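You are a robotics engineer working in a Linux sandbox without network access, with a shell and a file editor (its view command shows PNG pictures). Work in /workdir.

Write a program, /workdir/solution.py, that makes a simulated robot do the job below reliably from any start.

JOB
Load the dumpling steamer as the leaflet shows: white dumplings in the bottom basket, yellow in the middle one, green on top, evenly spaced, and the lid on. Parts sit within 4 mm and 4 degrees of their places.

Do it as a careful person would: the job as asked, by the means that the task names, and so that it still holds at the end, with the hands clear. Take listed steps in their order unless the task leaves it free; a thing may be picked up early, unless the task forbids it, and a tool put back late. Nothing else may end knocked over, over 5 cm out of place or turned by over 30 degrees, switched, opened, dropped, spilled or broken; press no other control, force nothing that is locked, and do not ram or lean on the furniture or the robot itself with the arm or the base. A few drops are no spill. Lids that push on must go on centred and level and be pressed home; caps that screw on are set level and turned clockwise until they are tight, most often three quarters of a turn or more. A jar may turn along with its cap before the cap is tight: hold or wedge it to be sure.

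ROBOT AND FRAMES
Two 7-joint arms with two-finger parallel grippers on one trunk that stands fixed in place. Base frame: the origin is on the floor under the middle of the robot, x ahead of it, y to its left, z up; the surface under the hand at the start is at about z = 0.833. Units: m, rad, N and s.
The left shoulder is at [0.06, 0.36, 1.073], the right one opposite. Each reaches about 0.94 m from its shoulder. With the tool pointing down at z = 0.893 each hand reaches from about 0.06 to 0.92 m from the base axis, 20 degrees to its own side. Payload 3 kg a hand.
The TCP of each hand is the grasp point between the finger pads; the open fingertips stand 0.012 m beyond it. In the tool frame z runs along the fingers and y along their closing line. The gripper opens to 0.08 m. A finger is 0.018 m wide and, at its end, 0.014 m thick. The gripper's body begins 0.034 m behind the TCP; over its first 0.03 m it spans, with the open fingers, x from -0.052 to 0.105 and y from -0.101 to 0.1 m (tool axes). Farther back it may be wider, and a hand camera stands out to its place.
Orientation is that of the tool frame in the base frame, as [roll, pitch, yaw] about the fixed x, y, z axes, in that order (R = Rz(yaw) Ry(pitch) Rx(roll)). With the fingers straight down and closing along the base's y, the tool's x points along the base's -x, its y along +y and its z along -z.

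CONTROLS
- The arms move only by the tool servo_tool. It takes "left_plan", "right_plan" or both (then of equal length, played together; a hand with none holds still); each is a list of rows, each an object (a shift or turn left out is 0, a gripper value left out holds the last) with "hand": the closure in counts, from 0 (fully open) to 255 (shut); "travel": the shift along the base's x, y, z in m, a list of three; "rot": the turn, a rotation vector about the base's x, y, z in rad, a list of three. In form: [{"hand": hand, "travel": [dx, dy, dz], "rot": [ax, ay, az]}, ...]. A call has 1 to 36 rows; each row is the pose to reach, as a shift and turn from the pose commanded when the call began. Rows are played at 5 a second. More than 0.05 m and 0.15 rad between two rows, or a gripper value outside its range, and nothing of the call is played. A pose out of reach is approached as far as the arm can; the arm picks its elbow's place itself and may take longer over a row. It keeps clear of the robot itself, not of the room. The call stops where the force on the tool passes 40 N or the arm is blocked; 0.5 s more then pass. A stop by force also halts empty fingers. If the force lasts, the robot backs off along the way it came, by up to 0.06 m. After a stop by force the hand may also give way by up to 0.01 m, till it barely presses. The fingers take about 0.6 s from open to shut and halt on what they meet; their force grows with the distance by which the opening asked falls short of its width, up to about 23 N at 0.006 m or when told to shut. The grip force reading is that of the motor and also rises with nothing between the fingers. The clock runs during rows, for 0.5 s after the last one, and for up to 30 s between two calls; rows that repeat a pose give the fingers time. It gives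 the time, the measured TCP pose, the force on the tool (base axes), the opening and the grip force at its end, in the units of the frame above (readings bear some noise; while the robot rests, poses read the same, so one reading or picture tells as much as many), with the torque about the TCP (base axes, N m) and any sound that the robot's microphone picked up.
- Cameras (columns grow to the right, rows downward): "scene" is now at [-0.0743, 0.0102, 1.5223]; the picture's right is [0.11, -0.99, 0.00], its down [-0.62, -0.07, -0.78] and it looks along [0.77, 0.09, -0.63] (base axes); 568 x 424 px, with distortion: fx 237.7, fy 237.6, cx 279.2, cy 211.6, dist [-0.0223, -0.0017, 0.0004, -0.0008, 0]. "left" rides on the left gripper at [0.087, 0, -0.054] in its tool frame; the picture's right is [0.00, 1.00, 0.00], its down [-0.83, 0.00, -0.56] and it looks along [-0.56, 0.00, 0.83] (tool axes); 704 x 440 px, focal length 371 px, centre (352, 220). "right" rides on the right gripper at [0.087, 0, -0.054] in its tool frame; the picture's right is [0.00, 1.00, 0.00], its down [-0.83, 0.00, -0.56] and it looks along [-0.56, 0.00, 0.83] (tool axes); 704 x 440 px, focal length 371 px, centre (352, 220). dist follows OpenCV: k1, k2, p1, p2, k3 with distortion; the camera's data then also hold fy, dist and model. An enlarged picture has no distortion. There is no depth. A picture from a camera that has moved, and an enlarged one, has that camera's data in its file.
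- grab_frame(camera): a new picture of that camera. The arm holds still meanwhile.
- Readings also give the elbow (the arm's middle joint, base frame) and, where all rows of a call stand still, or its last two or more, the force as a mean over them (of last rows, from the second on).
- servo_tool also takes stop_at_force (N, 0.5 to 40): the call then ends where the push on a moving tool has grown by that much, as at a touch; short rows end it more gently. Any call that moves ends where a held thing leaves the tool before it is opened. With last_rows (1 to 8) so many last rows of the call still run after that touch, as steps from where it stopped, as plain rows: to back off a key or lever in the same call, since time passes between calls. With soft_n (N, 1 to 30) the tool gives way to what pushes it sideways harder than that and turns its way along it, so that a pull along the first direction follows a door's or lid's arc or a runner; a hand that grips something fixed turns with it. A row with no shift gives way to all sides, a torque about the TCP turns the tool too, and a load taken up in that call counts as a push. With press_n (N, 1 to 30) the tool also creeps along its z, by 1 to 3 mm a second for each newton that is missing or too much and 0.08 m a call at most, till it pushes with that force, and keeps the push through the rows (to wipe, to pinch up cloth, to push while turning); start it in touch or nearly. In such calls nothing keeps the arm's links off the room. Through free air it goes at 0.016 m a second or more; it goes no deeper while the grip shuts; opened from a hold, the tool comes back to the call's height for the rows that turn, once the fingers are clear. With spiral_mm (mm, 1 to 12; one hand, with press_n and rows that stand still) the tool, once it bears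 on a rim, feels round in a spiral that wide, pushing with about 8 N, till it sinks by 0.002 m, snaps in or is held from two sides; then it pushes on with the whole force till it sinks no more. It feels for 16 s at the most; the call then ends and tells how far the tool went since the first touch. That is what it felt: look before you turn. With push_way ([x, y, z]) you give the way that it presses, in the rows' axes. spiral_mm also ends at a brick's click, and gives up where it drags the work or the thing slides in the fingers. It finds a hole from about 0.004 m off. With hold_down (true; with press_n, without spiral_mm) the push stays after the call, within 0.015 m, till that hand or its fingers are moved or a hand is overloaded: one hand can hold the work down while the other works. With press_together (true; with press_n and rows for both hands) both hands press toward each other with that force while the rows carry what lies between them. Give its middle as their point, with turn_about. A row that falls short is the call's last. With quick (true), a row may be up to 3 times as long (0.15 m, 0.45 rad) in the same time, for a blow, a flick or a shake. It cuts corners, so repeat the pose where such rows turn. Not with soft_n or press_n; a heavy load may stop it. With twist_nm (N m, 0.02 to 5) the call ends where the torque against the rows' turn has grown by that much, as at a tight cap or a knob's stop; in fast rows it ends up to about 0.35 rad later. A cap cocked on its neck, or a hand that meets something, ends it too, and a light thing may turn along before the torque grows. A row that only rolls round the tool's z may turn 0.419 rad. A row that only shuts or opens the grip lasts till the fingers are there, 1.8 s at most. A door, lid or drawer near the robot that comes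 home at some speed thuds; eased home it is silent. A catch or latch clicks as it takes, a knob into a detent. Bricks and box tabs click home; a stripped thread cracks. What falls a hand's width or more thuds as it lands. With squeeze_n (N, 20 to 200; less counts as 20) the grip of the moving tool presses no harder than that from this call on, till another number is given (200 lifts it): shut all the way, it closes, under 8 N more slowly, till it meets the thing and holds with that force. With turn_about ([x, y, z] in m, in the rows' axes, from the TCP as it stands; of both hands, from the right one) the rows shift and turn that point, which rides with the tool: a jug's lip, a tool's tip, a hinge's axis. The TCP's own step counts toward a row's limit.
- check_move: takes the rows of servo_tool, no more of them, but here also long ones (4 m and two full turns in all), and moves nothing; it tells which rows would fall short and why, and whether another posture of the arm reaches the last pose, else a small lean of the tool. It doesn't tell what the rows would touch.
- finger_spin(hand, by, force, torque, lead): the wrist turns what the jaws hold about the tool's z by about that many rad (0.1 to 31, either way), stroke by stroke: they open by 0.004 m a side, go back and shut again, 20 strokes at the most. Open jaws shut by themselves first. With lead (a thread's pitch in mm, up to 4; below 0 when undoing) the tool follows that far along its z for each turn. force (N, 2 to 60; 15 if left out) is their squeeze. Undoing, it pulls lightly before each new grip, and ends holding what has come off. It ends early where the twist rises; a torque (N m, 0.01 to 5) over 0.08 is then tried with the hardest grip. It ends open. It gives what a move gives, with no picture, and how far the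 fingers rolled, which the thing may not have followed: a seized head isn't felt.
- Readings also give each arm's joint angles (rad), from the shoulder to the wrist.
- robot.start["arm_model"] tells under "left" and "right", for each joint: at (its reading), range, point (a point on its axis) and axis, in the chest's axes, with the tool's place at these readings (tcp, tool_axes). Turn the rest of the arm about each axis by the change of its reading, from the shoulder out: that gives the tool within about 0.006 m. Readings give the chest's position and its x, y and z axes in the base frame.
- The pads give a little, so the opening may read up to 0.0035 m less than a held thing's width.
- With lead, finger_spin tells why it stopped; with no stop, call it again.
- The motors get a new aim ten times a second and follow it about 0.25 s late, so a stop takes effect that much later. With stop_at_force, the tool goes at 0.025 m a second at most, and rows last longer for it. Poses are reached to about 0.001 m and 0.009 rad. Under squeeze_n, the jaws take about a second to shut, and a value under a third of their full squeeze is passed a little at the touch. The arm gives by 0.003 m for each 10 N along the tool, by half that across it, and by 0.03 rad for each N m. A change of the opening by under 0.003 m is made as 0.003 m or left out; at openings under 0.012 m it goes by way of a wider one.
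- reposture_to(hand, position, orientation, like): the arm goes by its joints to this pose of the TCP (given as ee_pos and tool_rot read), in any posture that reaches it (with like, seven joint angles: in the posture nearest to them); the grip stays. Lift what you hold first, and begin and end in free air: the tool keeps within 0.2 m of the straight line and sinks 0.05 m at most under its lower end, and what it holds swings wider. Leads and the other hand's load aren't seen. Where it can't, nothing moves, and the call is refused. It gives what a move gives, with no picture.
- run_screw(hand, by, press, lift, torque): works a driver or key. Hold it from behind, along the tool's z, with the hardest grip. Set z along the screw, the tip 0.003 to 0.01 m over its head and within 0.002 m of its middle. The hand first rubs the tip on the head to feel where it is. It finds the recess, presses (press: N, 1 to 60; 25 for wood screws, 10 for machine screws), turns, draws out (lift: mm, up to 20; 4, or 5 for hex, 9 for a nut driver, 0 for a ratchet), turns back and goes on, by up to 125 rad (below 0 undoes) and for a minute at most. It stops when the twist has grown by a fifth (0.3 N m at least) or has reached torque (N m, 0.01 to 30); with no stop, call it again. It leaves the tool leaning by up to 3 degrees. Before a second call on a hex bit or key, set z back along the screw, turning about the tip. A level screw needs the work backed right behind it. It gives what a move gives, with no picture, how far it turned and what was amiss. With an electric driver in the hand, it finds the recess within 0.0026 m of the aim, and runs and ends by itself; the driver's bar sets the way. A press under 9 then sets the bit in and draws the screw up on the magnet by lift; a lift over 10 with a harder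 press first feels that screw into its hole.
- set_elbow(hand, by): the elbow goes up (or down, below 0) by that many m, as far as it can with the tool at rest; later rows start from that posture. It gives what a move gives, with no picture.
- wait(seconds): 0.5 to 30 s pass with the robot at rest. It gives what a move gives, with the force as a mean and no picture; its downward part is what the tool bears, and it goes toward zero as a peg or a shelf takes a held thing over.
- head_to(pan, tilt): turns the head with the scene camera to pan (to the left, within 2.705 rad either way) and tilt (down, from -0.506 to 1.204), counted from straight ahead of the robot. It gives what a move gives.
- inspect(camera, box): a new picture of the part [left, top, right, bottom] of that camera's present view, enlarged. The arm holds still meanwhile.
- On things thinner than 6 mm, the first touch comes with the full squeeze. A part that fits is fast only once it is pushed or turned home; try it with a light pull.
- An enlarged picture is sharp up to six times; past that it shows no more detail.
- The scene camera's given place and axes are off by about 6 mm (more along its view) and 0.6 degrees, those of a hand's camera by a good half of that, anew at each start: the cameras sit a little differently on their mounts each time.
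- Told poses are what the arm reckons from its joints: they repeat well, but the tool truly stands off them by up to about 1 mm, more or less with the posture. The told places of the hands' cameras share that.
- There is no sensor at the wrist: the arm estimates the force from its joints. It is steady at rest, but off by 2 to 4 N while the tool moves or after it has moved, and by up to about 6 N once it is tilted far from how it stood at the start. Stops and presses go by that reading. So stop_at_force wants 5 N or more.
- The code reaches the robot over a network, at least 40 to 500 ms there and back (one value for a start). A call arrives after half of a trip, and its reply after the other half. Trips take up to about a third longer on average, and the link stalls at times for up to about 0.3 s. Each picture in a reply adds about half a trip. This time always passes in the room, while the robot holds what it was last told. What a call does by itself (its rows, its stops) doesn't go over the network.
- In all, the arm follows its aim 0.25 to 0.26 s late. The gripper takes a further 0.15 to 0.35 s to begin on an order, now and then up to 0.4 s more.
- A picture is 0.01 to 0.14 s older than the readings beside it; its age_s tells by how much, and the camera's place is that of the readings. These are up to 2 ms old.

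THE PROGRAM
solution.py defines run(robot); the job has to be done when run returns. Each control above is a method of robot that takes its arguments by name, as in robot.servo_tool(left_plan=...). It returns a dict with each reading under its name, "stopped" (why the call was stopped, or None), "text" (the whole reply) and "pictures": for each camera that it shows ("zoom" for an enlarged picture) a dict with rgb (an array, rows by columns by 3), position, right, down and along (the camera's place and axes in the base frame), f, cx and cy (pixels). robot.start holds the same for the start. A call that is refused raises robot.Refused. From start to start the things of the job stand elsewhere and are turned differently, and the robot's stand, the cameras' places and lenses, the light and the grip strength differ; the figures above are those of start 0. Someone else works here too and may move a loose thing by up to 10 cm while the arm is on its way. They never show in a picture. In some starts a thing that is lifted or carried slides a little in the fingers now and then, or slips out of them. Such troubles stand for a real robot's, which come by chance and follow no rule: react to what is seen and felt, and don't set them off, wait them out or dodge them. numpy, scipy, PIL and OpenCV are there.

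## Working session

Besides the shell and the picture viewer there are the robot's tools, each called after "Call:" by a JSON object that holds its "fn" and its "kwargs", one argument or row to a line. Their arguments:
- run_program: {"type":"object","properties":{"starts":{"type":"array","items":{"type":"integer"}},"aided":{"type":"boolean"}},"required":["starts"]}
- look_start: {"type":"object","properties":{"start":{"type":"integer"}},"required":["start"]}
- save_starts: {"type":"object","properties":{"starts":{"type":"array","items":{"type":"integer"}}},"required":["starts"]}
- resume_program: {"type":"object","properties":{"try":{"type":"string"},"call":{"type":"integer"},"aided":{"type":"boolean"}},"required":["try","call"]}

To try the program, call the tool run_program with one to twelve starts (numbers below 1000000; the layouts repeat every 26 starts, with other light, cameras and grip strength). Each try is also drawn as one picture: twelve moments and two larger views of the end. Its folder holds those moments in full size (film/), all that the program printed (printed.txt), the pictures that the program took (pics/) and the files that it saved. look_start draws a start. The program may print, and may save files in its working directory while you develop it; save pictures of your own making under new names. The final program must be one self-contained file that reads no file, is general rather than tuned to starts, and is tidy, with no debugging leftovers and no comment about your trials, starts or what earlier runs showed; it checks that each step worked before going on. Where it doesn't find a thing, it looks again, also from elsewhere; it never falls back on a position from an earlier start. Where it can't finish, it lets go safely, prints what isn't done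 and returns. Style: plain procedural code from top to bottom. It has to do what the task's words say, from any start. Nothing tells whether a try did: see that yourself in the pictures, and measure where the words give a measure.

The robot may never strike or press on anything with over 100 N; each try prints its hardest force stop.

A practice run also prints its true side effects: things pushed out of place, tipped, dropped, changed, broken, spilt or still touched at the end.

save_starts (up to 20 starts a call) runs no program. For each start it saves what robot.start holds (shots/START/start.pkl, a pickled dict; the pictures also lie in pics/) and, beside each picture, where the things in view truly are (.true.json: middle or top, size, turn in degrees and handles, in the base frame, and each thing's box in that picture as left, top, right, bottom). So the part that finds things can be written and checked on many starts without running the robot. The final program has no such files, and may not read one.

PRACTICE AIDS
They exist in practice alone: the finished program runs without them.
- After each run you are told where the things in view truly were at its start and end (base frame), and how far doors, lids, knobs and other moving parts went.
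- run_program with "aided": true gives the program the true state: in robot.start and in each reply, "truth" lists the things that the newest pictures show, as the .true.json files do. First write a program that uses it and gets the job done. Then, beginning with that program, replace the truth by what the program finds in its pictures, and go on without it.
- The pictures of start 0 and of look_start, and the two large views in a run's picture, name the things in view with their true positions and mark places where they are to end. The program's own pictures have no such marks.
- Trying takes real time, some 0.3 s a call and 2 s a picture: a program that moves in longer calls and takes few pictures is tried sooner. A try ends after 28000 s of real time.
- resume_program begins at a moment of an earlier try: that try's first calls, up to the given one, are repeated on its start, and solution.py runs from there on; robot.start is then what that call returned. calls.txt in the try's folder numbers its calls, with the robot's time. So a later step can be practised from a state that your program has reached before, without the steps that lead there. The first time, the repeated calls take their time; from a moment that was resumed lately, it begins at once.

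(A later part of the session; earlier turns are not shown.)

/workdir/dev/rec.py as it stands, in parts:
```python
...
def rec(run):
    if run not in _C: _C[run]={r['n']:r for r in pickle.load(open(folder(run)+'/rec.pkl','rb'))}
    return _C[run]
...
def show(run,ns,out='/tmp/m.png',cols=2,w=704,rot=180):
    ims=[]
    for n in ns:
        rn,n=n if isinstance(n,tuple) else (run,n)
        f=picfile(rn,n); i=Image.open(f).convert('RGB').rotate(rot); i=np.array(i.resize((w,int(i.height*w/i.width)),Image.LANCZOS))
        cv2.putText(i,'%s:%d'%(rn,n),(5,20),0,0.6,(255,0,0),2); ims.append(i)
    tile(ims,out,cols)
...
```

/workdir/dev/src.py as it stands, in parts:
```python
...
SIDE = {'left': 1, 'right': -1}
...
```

View /tmp/m.png

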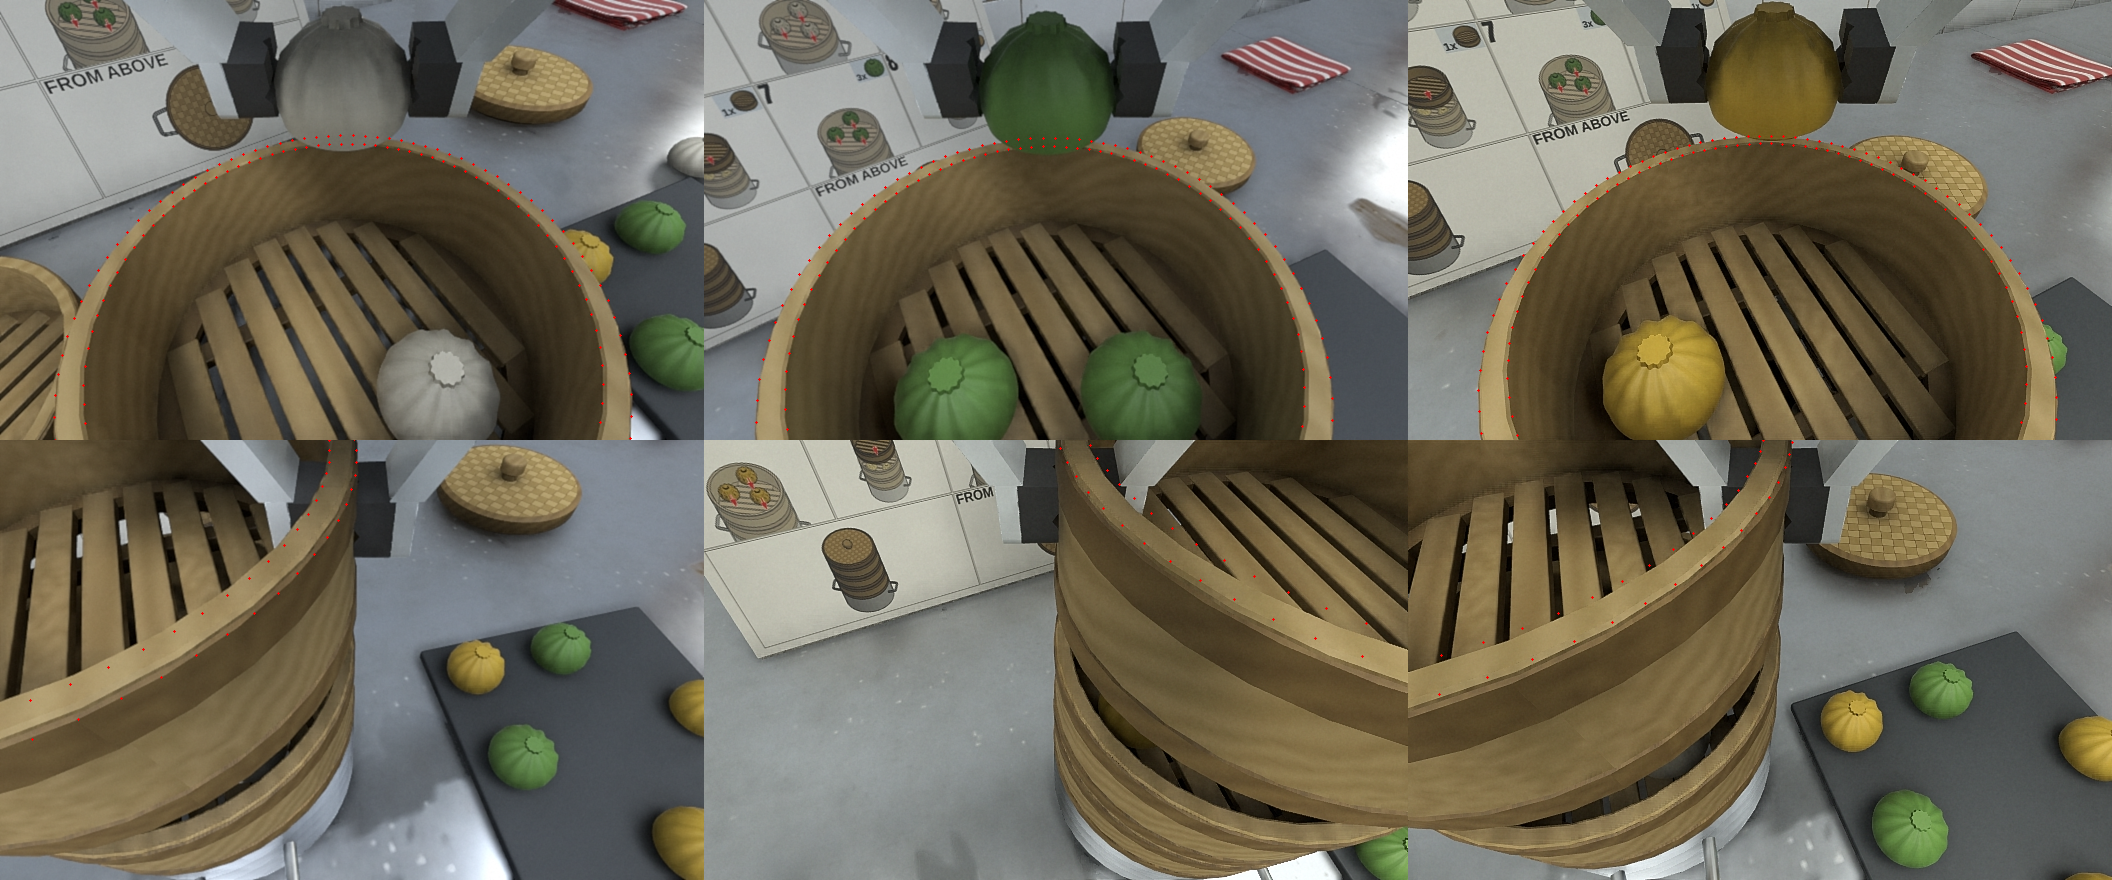

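```bash
cd /workdir/dev && python - <<'E'
from rec import *
for run in ('017_0','017_3','017_11','017_16','021_0','021_12','021_5','022_0','022_12','022_5'):
    R=rec(run)
    for h in SIDE:
        rs=[r for r in R.values() if r['name']=='servo_tool' and h+'_plan' in r['kw']]
        q=np.array([r['out'][h+'_joint angles'] for r in rs]); e=np.array([r['out'][h+'_elbow'] for r in rs])
        print(run,h[0],'min',q.min(0).round(1),'max',q.max(0).round(1),'elbow z min %.2f y %.2f..%.2f'%(e[:,2].min(),e[:,1].min(),e[:,1].max()))
R=rec('022_5')
print(R[409]['out']['text'][-900:])
for h in SIDE: print(h,[(n,np.round(r['out'][h+'_joint angles'][:3],1).tolist()) for n,r in R.items() if r['name']=='servo_tool' and h+'_plan' in r['kw'] and 'park' in r['stack'] and abs(r['out'][h+'_ee_pos'][1])>0.59 and n<410])
show('022_5',[270,289,399,140],cols=2)
E
```

```text
017_0 l min [-0.8 -0.4 -0.5  0.6 -1.2  0.6 -2. ] max [0.9 1.2 0.8 2.2 0.6 2.2 1.6] elbow z min 1.12 y 0.12..0.45
017_0 r min [-0.3 -0.4 -0.4  0.7 -0.8  0.6 -2.8] max [0.7 1.2 0.7 2.3 0.3 2.  0.6] elbow z min 1.13 y -0.38..-0.18
017_3 l min [-0.5 -0.4 -0.5  0.7 -0.9  0.6 -1.8] max [0.8 1.1 0.4 2.2 0.7 2.2 1.5] elbow z min 1.15 y 0.13..0.44
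017_3 r min [-0.3 -0.4 -0.5  0.7 -1.   0.2 -3.1] max [0.7 1.4 0.7 2.2 0.3 2.2 1. ] elbow z min 1.06 y -0.40..-0.16
017_11 l min [-0.2 -0.4 -0.6  0.7 -0.8  0.9 -1.8] max [0.8 0.9 0.3 2.2 0.5 2.2 0.9] elbow z min 1.21 y 0.16..0.41
017_11 r min [-0.7 -0.6 -0.3  0.7 -1.   0.5 -2.3] max [0.4 1.1 0.9 2.4 0.5 2.3 1.7] elbow z min 1.15 y -0.45..-0.23
017_16 l min [-0.3 -0.4 -0.6  0.7 -0.8  0.8 -2.1] max [0.9 1.2 0.6 2.2 0.8 2.2 1.5] elbow z min 1.11 y 0.12..0.42
017_16 r min [-0.2 -0.4 -0.5  0.7 -0.8  0.4 -3. ] max [0.7 1.2 0.6 2.2 0.8 2.2 1.6] elbow z min 1.12 y -0.40..-0.17
021_0 l min [-0.2 -0.5 -0.7  0.7 -0.7  0.6 -1.8] max [0.9 1.1 0.3 2.2 0.4 2.2 1.6] elbow z min 1.16 y 0.15..0.44
021_0 r min [-0.2 -0.4 -0.5  0.7 -0.8  0.8 -1.8] max [0.7 1.  0.3 2.3 0.3 2.  0.6] elbow z min 1.19 y -0.39..-0.17
021_12 l min [-0.1 -0.6 -0.8  0.6 -0.8  0.6 -2.3] max [1.1 1.1 0.1 2.2 0.4 2.2 0.7] elbow z min 1.16 y 0.10..0.47
021_12 r min [-0.2 -0.4 -0.3  0.7 -0.8  0.8 -1.8] max [0.6 0.9 0.3 2.3 0.3 2.1 0.8] elbow z min 1.20 y -0.38..-0.18
021_5 l min [-0.2 -0.7 -2.4  0.7 -0.7  0.8 -1.9] max [1.7 1.3 0.2 2.2 1.  2.2 1.4] elbow z min 1.10 y 0.10..0.51
021_5 r min [-0.4 -0.4 -0.3  0.7 -0.7  0.8 -1.8] max [0.2 0.8 0.5 2.2 0.2 2.2 0.7] elbow z min 1.22 y -0.38..-0.29
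022_0 l min [-0.9 -0.4 -0.6  0.6 -1.1  0.6 -1.8] max [0.9 1.  0.7 2.2 0.7 2.2 1.2] elbow z min 1.17 y 0.15..0.42
022_0 r min [-0.4 -0.4 -0.4  0.7 -0.8  0.8 -1.8] max [0.6 1.  0.6 2.3 0.3 2.1 0.8] elbow z min 1.17 y -0.38..-0.18
022_12 l min [-1.1 -0.4 -0.5  0.6 -1.2  0.7 -2.2] max [0.7 1.1 0.8 2.2 0.4 2.2 0.9] elbow z min 1.16 y 0.16..0.40
022_12 r min [-0.4 -0.4 -0.3  0.7 -0.9  0.8 -1.8] max [0.6 1.  0.6 2.3 0.3 2.1 0.9] elbow z min 1.16 y -0.38..-0.18
022_5 l min [-0.6 -1.6 -2.4  0.6 -0.8 -0.4 -3.1] max [2.9 1.2 0.5 2.5 1.4 2.2 1.6] elbow z min 1.05 y 0.13..0.60
022_5 r min [-0.4 -1.2 -2.   0.7 -1.2  0.4 -2.2] max [2.9 0.9 0.7 2.2 0.9 2.2 1. ] elbow z min 1.18 y -0.64..-0.12
3.138]
left_wrist_force: [-0.8, 0.1, 1.6]
left_ft_torque: [-0.02, 0.12, -0.2]
left_opening: 0.0412
left_finger_force: 0.1
left_joint angles: [1.485, 0.602, -2.267, 2.159, 0.45, 1.417, -0.956]
left_elbow: [0.1349, 0.2301, 1.363]
right_ee_pos: [0.7105, 0.008, 1.0555]
right_tool_rot: [3.138, 0.221, -1.59]
right_wrist_force: [-1.0, -0.7, 0.3]
right_ft_torque: [0.1, -0.31, -0.04]
right_opening: 0.0459
right_finger_force: 0.1
right_joint angles: [2.857, -1.216, -1.609, 1.206, -1.094, 1.484, -0.621]
right_elbow: [0.3691, -0.3641, 1.1799]
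right hand out of reach, approached as far as the arm can: row 8 (row 8: joint 1 at its end (1 is at the shoulder); short by 0.01 m and 0.087 rad)
right joints allow a turn about the tool's z of: [2.618, -2.967]
chest position: [-0.0002, -0.0001, 1.0729]
chest axes: [[1.0, 0.0, 0.0001], [0.0, 1.0, 0.0001], [-0.0001, -0.0001, 1.0]]
head pan, tilt: [0.072, 0.714]
left [(17, [-0.2, -0.4, -0.3]), (66, [-0.0, -0.4, -0.5]), (97, [0.0, -0.4, -0.5]), (130, [0.6, -0.6, -0.9]), (146, [0.6, -0.7, -0.9]), (152, [0.7, -0.7, -0.9]), (158, [0.7, -0.7, -0.9]), (164, [0.6, -0.7, -0.9]), (196, [1.7, 0.5, -2.4]), (230, [0.9, -1.0, -1.0]), (246, [0.5, -0.6, -0.9]), (263, [0.6, -0.6, -0.9]), (274, [0.5, -0.6, -0.9]), (292, [0.6, -0.6, -0.9]), (316, [0.8, -0.8, -1.0]), (322, [0.8, -0.8, -1.0]), (328, [0.8, -0.8, -1.0]), (334, [0.7, -0.8, -1.0]), (372, [0.6, -0.7, -0.9]), (388, [1.7, 0.5, -2.4]), (403, [1.5, 0.6, -2.3])]
right [(4, [-0.2, -0.4, -0.3]), (27, [-0.4, -0.4, -0.2]), (69, [-0.4, -0.4, -0.2]), (100, [-0.4, -0.4, -0.2]), (133, [-0.4, -0.4, -0.2]), (149, [-0.4, -0.4, -0.2]), (155, [-0.4, -0.4, -0.2]), (161, [-0.4, -0.4, -0.1]), (167, [-0.4, -0.4, -0.1]), (199, [-0.4, -0.4, -0.1]), (233, [-0.4, -0.4, -0.2]), (249, [-0.4, -0.4, -0.1]), (266, [-0.4, -0.4, -0.1]), (286, [0.2, -0.5, -0.7]), (304, [0.9, -0.9, -1.0]), (319, [0.9, -0.9, -1.0]), (325, [0.9, -1.0, -1.0]), (331, [0.9, -0.9, -1.0]), (337, [0.9, -0.9, -1.0]), (375, [0.9, -1.0, -1.0]), (391, [0.9, -1.0, -1.0])]
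```

View /tmp/m.png

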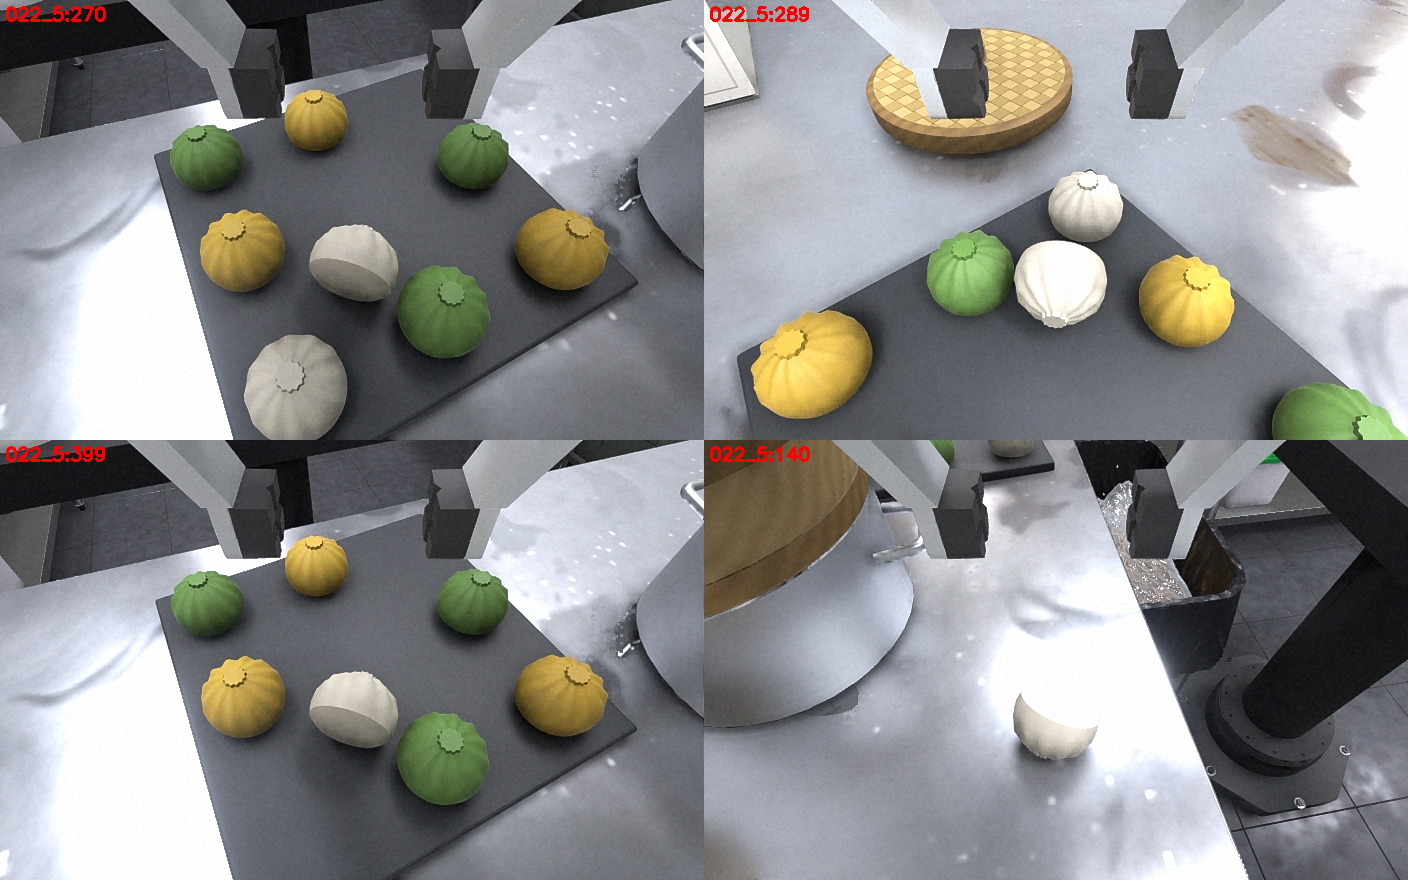

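```bash
cd /workdir; wc -l dev/src.py; sed -n 1,420p dev/src.py
```

```text
1186 dev/src.py
"""Loads the dumpling steamer as its leaflet shows.

On the pot go, in this order: a basket, three white dumplings, a basket, three yellow ones, a basket,
three green ones, and the lid. The hand cameras find each thing by fitting its known shape to the edges
in the picture. Each step is looked at afterwards and done again if it is not right.

A thing is a dict with its kind, centre and axis. The centre is the middle of the top rim of a pot,
basket or lid, and the middle of the widest ring (the waist) of a dumpling. Units: m, rad, N.
"""
import cv2
import numpy as np
from scipy.ndimage import gaussian_filter1d, maximum_filter
from scipy.optimize import least_squares, linear_sum_assignment
from scipy.spatial.transform import Rotation

UP = np.array([0.0, 0.0, 1.0])
TABLE = 0.833

# The leaflet: the layers from below, and the dumplings' places, counted from the pot's handles.
COLOURS = ('white', 'yellow', 'green')
PLACE_ANGLES = np.radians([90, 210, 330])
PLACE_RADIUS = 0.034

# The parts. Outlines are lists of (radius, height over the centre).
HEIGHT = {'pot': 0.070, 'basket': 0.056, 'lid': 0.025}
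RIM = {'pot': [(0.0663, 0.0), (0.0718, 0.0)],
       'basket': [(0.0664, 0.0), (0.0722, -0.0003)],
       'lid': [(0.0665, 0.0), (0.0721, -0.0028)]}
LOWER_EDGE = [(0.0722, -0.0487)]
FOOT = 0.007
FLOOR = 0.045
KNOB = 0.012
GRAIN_FOLD = {'basket': 2, 'lid': 4}
DUMPLING = [(0.015, -0.009), (0.0178, -0.0068), (0.0191, 0.0), (0.0186, 0.004), (0.0162, 0.0098),
            (0.01, 0.0152), (0.005, 0.019)]
WAIST = 0.009
LYING_WAIST = 0.019
LYING_TILTS = np.radians([87, 139, 179])
BOARD_HALF = 0.095
BOARD_THICKNESS = 0.008

# The robot.
SIDE = {'left': 1, 'right': -1}
SHOULDER = {'left': np.array([0.06, 0.36, 1.073]), 'right': np.array([0.06, -0.36, 1.073])}
ARM_LENGTH = 0.713
HAND_LENGTH = 0.2073
WRIST_OFFSET = 0.088
PAD_CORNER = np.array([0.0072, 0.0105, -0.0038])
CAMERA = np.array([0.0866, 0.0, -0.0536])
CAMERA_TILT = 0.597
OPEN = {'dumpling': 0.046, 'release': 0.041, 'basket': 0.030, 'lid': 0.042}

# The grips that the planner chooses from; a depth is how far beyond the TCP the pads meet the waist.
YAWS = np.radians(np.arange(-180, 180, 5))
TILTS = np.radians([-44, -36, -29, -24, -20, -17, -14, -11, -8, -4, 0, 4, 8, 11, 14, 17, 22, 28])
DEPTHS = np.array([0.006, 0.0075, 0.009, 0.0105])
RIGHTING_TILTS = np.radians(np.arange(-56, 36, 7))


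# ---------------------------------------------------------------- geometry

def turn(vector):
    vector = np.asarray(vector, float)
    return Rotation.from_rotvec(vector.reshape(-1, 3)).as_matrix().reshape(vector.shape + (3,))


def length(vector):
    return np.linalg.norm(vector, axis=-1)


def wrap(angle, period=2 * np.pi):
    return (angle + period / 2) % period - period / 2


def spokes(angles):
    return np.stack([np.cos(angles), np.sin(angles), 0 * angles], -1)


def circle(count):
    return spokes(np.linspace(0, 2 * np.pi, count, endpoint=False))


def leaning(axis):
    """The rotation that takes the vertical to axis by the shortest way."""
    hinge = np.cross(UP, axis)
    size = length(hinge)[..., None] + 1e-9
    return turn(hinge / size * np.arctan2(size, axis[..., 2:]))


def tool(yaw, tilt=0.0):
    """Fingers down, the camera looking towards yaw; a positive tilt points the fingers that way too."""
    return turn(np.multiply.outer(yaw, UP)) @ turn(np.multiply.outer(np.pi - tilt, [0, 1, 0]))


def apart(a, b):
    return length((a - b)[..., :2])


# ---------------------------------------------------------------- pictures

def make_view(picture, mount):
    """A picture with its camera's corrected place and the slopes of its brightness and colour."""
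    axes = np.column_stack([picture['right'], picture['down'], picture['along']])
    rgb = picture['rgb'].astype(np.float32)
    smooth = cv2.GaussianBlur(rgb, (0, 0), 0.8)
    log = np.log(smooth + 12)
    neutral = (smooth.max(-1) < 245) & (smooth.min(-1) > 70) & (np.ptp(log, axis=-1) < 0.3)
    detail = smooth @ np.float32([[0.58, 2, 1], [0.58, 0, -2], [0.58, -2, 1]])
    detail[..., 1:] = cv2.GaussianBlur(detail[..., 1:], (0, 0), 0.8)
    detail -= 0.7 * cv2.GaussianBlur(detail, (0, 0), 3.5)
    level = 8 * (cv2.GaussianBlur(rgb.mean(-1), (0, 0), 10)[..., None] + 12)
    return {'eye': picture['position'] + axes @ mount[:3], 'axes': axes @ turn(mount[3:]), 'f': picture['f'],
            'middle': np.array([picture['cx'], picture['cy']]) - 0.5, 'rgb': rgb,
            'log': log - np.median(log[neutral] if neutral.any() else log[-1], 0),
            'du': cv2.Sobel(detail, cv2.CV_32F, 1, 0) / level, 'dv': cv2.Sobel(detail, cv2.CV_32F, 0, 1) / level}


def project(view, points):
    local = (points - view['eye']) @ view['axes']
    return view['middle'] + view['f'] * local[..., :2] / np.maximum(local[..., 2:], 1e-3)


def on_plane(view, pixels, point, normal=UP):
    flat = (pixels - view['middle']) / view['f']
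    ray = np.concatenate([flat, np.ones_like(flat[..., :1])], -1) @ view['axes'].T
    return view['eye'] + ray * (((point - view['eye']) @ normal) / (ray @ normal))[..., None]


def sample(image, pixels):
    pixels = pixels.astype(np.float32)
    return cv2.remap(image, pixels[..., 0], pixels[..., 1], cv2.INTER_LINEAR, borderMode=cv2.BORDER_REPLICATE)


def in_picture(view, pixels, margin=2):
    return np.all((pixels > margin) & (pixels < np.array(view['rgb'].shape[1::-1]) - 1 - margin), -1)


def level_grid(centre, half, step):
    ticks = np.arange(-round(half / step), round(half / step) + 1) * step
    return centre + np.stack(np.meshgrid(ticks, ticks, [0.0], indexing='ij'), -1)[:, :, 0]


def edge_directions(view, grid, faint=0.03):
    """The edge direction at each point of a level grid, as exp(2i angle), fading where the edge is faint."""
    pixels = project(view, grid)
    flat = cv2.GaussianBlur(sample(view['log'], pixels), (0, 0), 0.7)
    slope = (cv2.Sobel(flat, cv2.CV_32F, 0, 1) + 1j * cv2.Sobel(flat, cv2.CV_32F, 1, 0)) / 8
    return (slope ** 2).sum(-1) / ((abs(slope) ** 2).sum(-1) + faint ** 2) * in_picture(view, pixels)


def slope(view, pixels, ways):
    """How fast brightness and colour change at these pixels, in these directions."""
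    change = sample(view['du'], pixels) * ways[..., :1] + sample(view['dv'], pixels) * ways[..., 1:]
    return length(change) * in_picture(view, pixels)


def edge_strength(view, points, tangents):
    pixels = project(view, points)
    along = project(view, points + 1e-4 * tangents) - pixels
    return slope(view, pixels, along[..., ::-1] * [1, -1] / (length(along)[..., None] + 1e-12))


def peaks(grid, score, least, spacing):
    chosen = (score == maximum_filter(score, spacing)) & (score > least)
    return grid[chosen][np.argsort(-score[chosen])]


def colour_of(view, points):
    r, g, b = np.median(sample(view['log'], project(view, points).reshape(1, -1, 2))[0], 0)
    if r - g < -0.1 and g - b > 0.25:
        return 'green'
    if (g - b) - 1.3 * (r - g) > 0.29 and g > -0.6:
        return 'yellow'
    if r - b > 0.3:
        return 'bamboo'
    return 'white' if g > 0.25 or (g > -0.35 and r - b > 0.05) else 'grey'


def find_mount(view, position, rotation, opening):
    """How the camera is shifted and rolled on its mount, from the seams between pads and fingers; or None."""
    run = np.linspace(0.0015, 0.013, 14)[:, None]
    seams = PAD_CORNER + [0, opening / 2, 0] + np.array([run * [0, 0, 1], run * [-1, 0, 0]])
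    seams = position + np.concatenate([seams, seams * [1, -1, 1]]) @ rotation.T
    local = (seams - view['eye']) @ view['axes']
    along = project(view, seams[:, -1]) - project(view, seams[:, 0])
    outward = along[:, ::-1] * [1, -1] / length(along)[:, None]
    outward = np.repeat(outward * np.sign(outward[:, :1] * local[:, :1, 0]), len(run), 0)
    mount = np.zeros(6)
    for spacing, count, blur in ((0.0012, 14, 3.0), (0.0004, 5, 1.5), (0.0001, 5, 1.0)):
        ticks = np.arange(-count, count + 1) * spacing
        rolls = [0] if count > 5 else np.arange(-3, 4) * spacing * 8
        trials = mount + np.stack(np.meshgrid(ticks, ticks, ticks, [0], [0], rolls), -1).reshape(-1, 6)
        moved = (local.reshape(-1, 3) - trials[:, None, :3]) @ turn(trials[:, 3:])
        pixels = view['middle'] + view['f'] * moved[..., :2] / moved[..., 2:]
        grey = cv2.GaussianBlur(view['rgb'].mean(-1) / 255, (0, 0), blur)
        step = sample(grey, pixels + blur * outward) - sample(grey, pixels - blur * outward)
        contrast = np.sqrt(step.clip(0).reshape(len(trials), 4, -1).mean(-1)).mean(-1)
        mount = trials[contrast.argmax()]
    return mount if contrast.max() > 0.3 else None


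# ---------------------------------------------------------------- pot, baskets, lid and board in a picture

def fit_ring(view, kind, centre, slack, held=False):
    """Fits a rim to the edges near it. slack: how far (x, y, z, lean about x, lean about y) may be off."""
    start = pose = np.r_[centre, 0.0, 0.0]
    groups = [RIM[kind], LOWER_EDGE] if held and kind == 'basket' else [RIM[kind]]
    for width in (0.004, 0.0025, 0.0015):
        frame = turn(np.r_[pose[3:], 0])
        out, axis = circle(120) @ frame.T, frame[:, 2]
        shifts = np.linspace(-width, width, 61)
        seen = []
        for group in groups:
            edges = [pose[:3] + height * axis + out[:, None] * (radius + shifts)[:, None] for radius, height in group]
            power = np.mean([np.sqrt(edge_strength(view, edge, np.cross(axis, out)[:, None])) for edge in edges], 0)
            best = power.argmax(1)
            good = (best > 0) & (best < len(shifts) - 1) & (power.max(1) > 0.11)
            if group is LOWER_EDGE:
                good &= out @ (view['eye'] - pose[:3]) > 0.078
            seen.append([project(view, edge[good, best[good]]) for edge in edges])
        if len(seen[0][0]) < 15:
            return {'kind': kind, 'centre': centre, 'axis': UP, 'support': 0.0}

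        def misses(trial):
            axis = turn(np.r_[trial[3:], 0])[:, 2]
            gaps = []
            for group, pixels in zip(groups, seen):
                middles = [trial[:3] + height * axis for _, height in group]
                gaps.append(np.mean([length(on_plane(view, p, m, axis) - m) - radius
                                     for p, m, (radius, _) in zip(pixels, middles, group)], 0))
            gaps = np.concatenate(gaps) / 0.0005
            return np.r_[gaps / np.sqrt(1 + gaps ** 2), (trial - start) / slack]
        fit = least_squares(misses, pose, x_scale=0.001, max_nfev=30)
        pose = fit.x
    return {'kind': kind, 'centre': pose[:3], 'axis': turn(np.r_[pose[3:], 0])[:, 2],
            'support': np.sum(abs(fit.fun[:-5]) < 0.77) / 120}


def find_grain(view, kind, centre):
    """The direction of a basket's slats or a lid's weave, and how plain it is."""
    basket = kind == 'basket'
    grid = level_grid(centre - basket * FLOOR * UP, 0.06, 0.0006)
    radius = apart(grid, centre)
    through = apart(on_plane(view, project(view, grid), centre), centre)
    seen = (radius < 0.054) & (through < 0.06) & (basket | (radius > 0.025))
    edges = edge_directions(view, grid, 0.02)[seen]
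    votes = -edges if basket else edges ** 2
    angles = np.angle(votes.sum()) / GRAIN_FOLD[kind] + np.linspace(-0.1, 0.1, 51)
    weights = (-edges * np.exp(-2j * angles[25])).real
    rows = ((grid[seen] - centre) @ spokes(angles + np.pi / 2).T / 0.0002 + 300).astype(int)
    sharpness = [np.sum(gaussian_filter1d(np.bincount(row, weights - weights.sum() / (len(weights) + 1), 600), 2.5) ** 2)
                 for row in rows.T]
    return angles[np.argmax(sharpness)], abs(votes.sum()) / (abs(votes).sum() + 50)


def kind_of_ring(view, centre):
    """Tells the steel pot from bamboo by its colour, and a basket from the lid by its slats."""
    if colour_of(view, centre + 0.055 * circle(40)) in ('white', 'grey'):
        return 'pot'
    return 'basket' if find_grain(view, 'basket', centre)[1] > 0.36 else 'lid'


def find_rings(view, kind, centre, half, lean=1e-4):
    """All rims at about the height of centre and within half of it, the plainest first."""
    step = 0.0015
    grid = level_grid(centre, half + 0.075, step)
    edges = edge_directions(view, grid)
    spot = level_grid(np.zeros(3), 0.075, step) @ [1, 1j, 0]
    band = np.exp(2j * np.angle(spot)) * (abs(abs(spot) - 0.069) < 0.0045)
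    score = sum(cv2.filter2D(part(edges), -1, part(band), borderType=cv2.BORDER_CONSTANT)
                for part in (np.real, np.imag)) / abs(band).sum()
    rings = []
    for guess in peaks(grid, score * (abs(grid - centre).max(-1) < half), 0.3, 15)[:8]:
        ring = fit_ring(view, kind, guess, [0.02, 0.02, 0.005, lean, lean])
        if ring['support'] > 0.4 and abs(ring['centre'][2] - centre[2]) < 0.009:
            rings.append({**ring, 'grain': find_grain(view, kind, ring['centre'])[0] if kind in GRAIN_FOLD else None})
    return sorted(rings, key=lambda ring: -ring['support'])


def find_handles(view, pot):
    """The direction of the pot's handles."""
    corners = np.array([(0.073, 0.0203), (0.087, 0.0185), (0.0915, 0.013), (0.0915, -0.013), (0.087, -0.0185),
                        (0.073, -0.0203)]) @ [1, 1j]
    along = np.repeat(np.diff(corners)[::2], 10)
    wire = np.repeat(corners[::2], 10) + along * np.tile(np.linspace(0, 1, 10), 3)
    wire = wire + 1j * along / abs(along) * np.linspace(-0.003, 0.003, 7)[:, None]
    angles = np.radians(np.arange(-90, 270, 0.25))
    points, tangents = [np.exp(1j * angles)[:, None] * flat.ravel() for flat in (wire, along + 0 * wire)]
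    power = edge_strength(view, pot['centre'] + np.dstack([points.real, points.imag, 0 * points.real - 0.019]),
                          np.dstack([tangents.real, tangents.imag, 0 * tangents.real]) / abs(tangents)[..., None])
    score = (power / (power + 0.04)).mean(1).reshape(2, -1).sum(0)
    return angles[score.argmax()]


def find_board(view, near):
    """The dark square board within 0.15 m of a point, as its centre and direction; or None."""
    step = 0.0025
    grid = level_grid(np.r_[near[:2], TABLE + BOARD_THICKNESS], 0.3, step)
    pixels = project(view, grid)
    dark = -sample(view['log'], pixels)[..., 1].clip(-0.6, -0.1) * in_picture(view, pixels)
    spot = level_grid(np.zeros(3), 0.15, step) @ [1, 1j, 0]
    best, board = 0.22, None
    for angle in np.radians(np.arange(0, 90, 2)):
        local = spot * np.exp(-1j * angle)
        inside = BOARD_HALF - np.maximum(abs(local.real), abs(local.imag))
        rim = np.sign(inside) * (abs(inside) < 0.008)
        score = cv2.filter2D(dark, -1, rim / (rim > 0).sum(), borderType=cv2.BORDER_CONSTANT)
        score *= apart(grid, near) < 0.15
        if score.max() > best:
            best, board = score.max(), {'centre': grid.reshape(-1, 3)[score.argmax()], 'angle': angle}
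    return board


# ---------------------------------------------------------------- dumplings in a picture

def fit_outline(views, centre, axis, slack):
    """Fits a dumpling's outline to the edges in one or more views.

    Gives its centre, and how plainly the edges of the first view run along the outline: about 0 by chance, 1 at best.
    """
    normals = circle(60)[:, :2]
    body = np.concatenate([radius * circle(60) + height * UP for radius, height in DUMPLING]) @ leaning(axis).T
    start = centre
    for width in (0.004, 0.002, 0.0012):
        seen = []
        for view in views:
            scale = view['f'] / ((centre - view['eye']) @ view['axes'][:, 2])
            outline = body[(project(view, centre + body) @ normals.T).argmax(0)]
            shifts = np.linspace(-1, 1, 41) * max(width * scale, 2)
            pixels = project(view, centre + outline)[:, None] + normals[:, None] * shifts[:, None]
            power = slope(view, pixels, normals[:, None])
            best = power.argmax(1)
            good = (best > 0) & (best < len(shifts) - 1) & (power.max(1) > 0.012)
            seen.append((view, outline[good], pixels[good, best[good]], normals[good] / scale))

        def misses(trial):
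            gaps = np.concatenate([((project(view, trial + outline) - pixels) * normal).sum(1)
                                   for view, outline, pixels, normal in seen]) / 0.0006
            return np.r_[gaps / np.sqrt(1 + gaps ** 2), (trial - start) / slack]
        centre = least_squares(misses, centre, x_scale=0.001, max_nfev=30).x
    pixels = project(views[0], centre + body)
    across, along = (slope(views[0], pixels[None, (pixels @ normals.T).argmax(0)], way) ** 2
                     for way in (normals, np.roll(normals, 15, 0)))
    return centre, np.mean((across - along) / (across + along + 0.016 ** 2))


def find_crown(view, middle):
    """The axis round which the picture looks most like a flat crown with pleats that run away from it."""
    best = (view['eye'] - middle) / length(view['eye'] - middle)
    for spacing, half in ((0.06, 1.32), (0.015, 0.06)):
        leans = level_grid(np.zeros(3), half, spacing).reshape(-1, 3)
        axes = turn(leans[length(leans) < 1.35])[:, :, 2] @ leaning(best).T
        out = circle(36) @ leaning(axes).transpose(0, 2, 1)
        round_about, downhill = np.cross(axes[:, None], out), out - 0.6 * axes[:, None]

        def edges(radius, height, tangents):
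            power = edge_strength(view, middle + radius * out + height * axes[:, None], tangents)
            return (power / (power + 0.02)).mean(1)
        score = np.maximum(edges(0.005, 0.0162, round_about), edges(0.0055, 0.0156, round_about))
        score -= (edges(0.0025, 0.0165, round_about) + edges(0.0025, 0.0165, out)) / 2
        for radius, height in ((0.008, 0.013), (0.0105, 0.0115)):
            score += (edges(radius, height, downhill) - edges(radius, height, round_about)) / 2
        best = axes[score.argmax()]
    return best, score.max()


def find_lie(view, middle, floor):
    """The centre and axis of a dumpling that has toppled: its outline shows, and its pleats or the rim of its base."""
    axes = np.concatenate([np.sin(tilt) * circle(48) + np.cos(tilt) * UP for tilt in LYING_TILTS])
    centres = on_plane(view, project(view, middle - 0.003 * axes), (floor + LYING_WAIST) * UP)
    out, up = circle(36) @ leaning(axes).transpose(0, 2, 1), axes[:, None]
    rings = [centres[:, None] + radius * out + height * up for radius, height in DUMPLING]
    body = np.concatenate(rings, 1)
    extent = project(view, body) @ circle(36)[:, :2].T
    outline = np.take_along_axis(body, extent.argmax(1)[..., None], 1)
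    on_side = up[..., 2] > -0.5
    rim_seen = ~on_side & ((extent.max(1)[:, None] - extent[:, 36:72]).min(-1) > 5)
    pleats_seen = on_side & (out @ (view['eye'] - middle) > 0.3 * length(view['eye'] - middle))
    shifts, scores = level_grid(np.zeros(3), 0.0035, 0.0007).reshape(-1, 3), []
    for shift in shifts:
        def edges(points, tangents, faint=0.01):
            power = edge_strength(view, points + shift, tangents)
            return power / (power + faint)
        rim = edges(rings[1], np.cross(up, out)) - 0.33
        pleats = edges(rings[4], out - 1.3 * up) - edges(rings[4], np.cross(up, out)) - 0.1
        inner = (0.5 * rim * rim_seen + pleats * pleats_seen).sum(1) / ((rim_seen | pleats_seen).sum(1) + 2)
        scores.append(edges(outline, np.roll(circle(36), 9, 0) @ view['axes'].T, 0.03).mean(1) + inner)
    i, j = np.unravel_index(np.argmax(scores), np.shape(scores))
    return centres[j] + shifts[i], axes[j]


def measure_dumpling(view, dumpling, floor, height_slack):
    """Adds the axis to a dumpling that is seen from near, and fits its centre anew."""
    centre, axis = dumpling['centre'], UP
    for _ in range(2):
        middle = centre + 0.0025 * axis
        axis, crown = find_crown(view, middle)
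        axis = UP if axis[2] > np.cos(0.16) else axis
        centre, support = fit_outline([view], middle - 0.0025 * axis, axis, [0.01, 0.01, height_slack])
    if crown < (0.25 if axis[2] > 0.9 else 0.42):
        centre, axis = find_lie(view, dumpling['centre'] + 0.003 * UP, floor)
        centre, support = fit_outline([view], centre, axis, [0.01, 0.01, 0.001])
    dumpling.update(centre=centre, axis=axis, support=support, crown=crown, view=view)


def find_dumplings(view, centre, half, height_slack=0.006, least=0.5):
    """All dumplings whose waist is at about the height of centre and within half of it."""
    step = 0.0015 if half > 0.2 else 0.001
    grid = level_grid(centre + 0.003 * UP, half + 0.03, step)
    edges = edge_directions(view, grid)
    edges = cv2.GaussianBlur(np.dstack([edges.real, edges.imag]), (0, 0), 0.0007 / step)
    away = (grid - view['eye']) @ [1, 1j, 0] / (view['eye'][2] - centre[2])
    long, wide = np.hypot(0.0185, 0.0135 * abs(away)) / step, 0.0185 / step
    away /= abs(away) + 1e-9
    index = np.tensordot([1, 1j], np.indices(away.shape), 1)
    score = 0
    for cos, sin, _ in circle(24):
        spot = index + away * (long * cos + 1j * wide * sin)
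        normal = away * (cos / long + 1j * sin / wide)
        score += (sample(edges, np.dstack([spot.imag, spot.real])) @ [1, 1j] * (abs(normal) / normal) ** 2).real / 24
```

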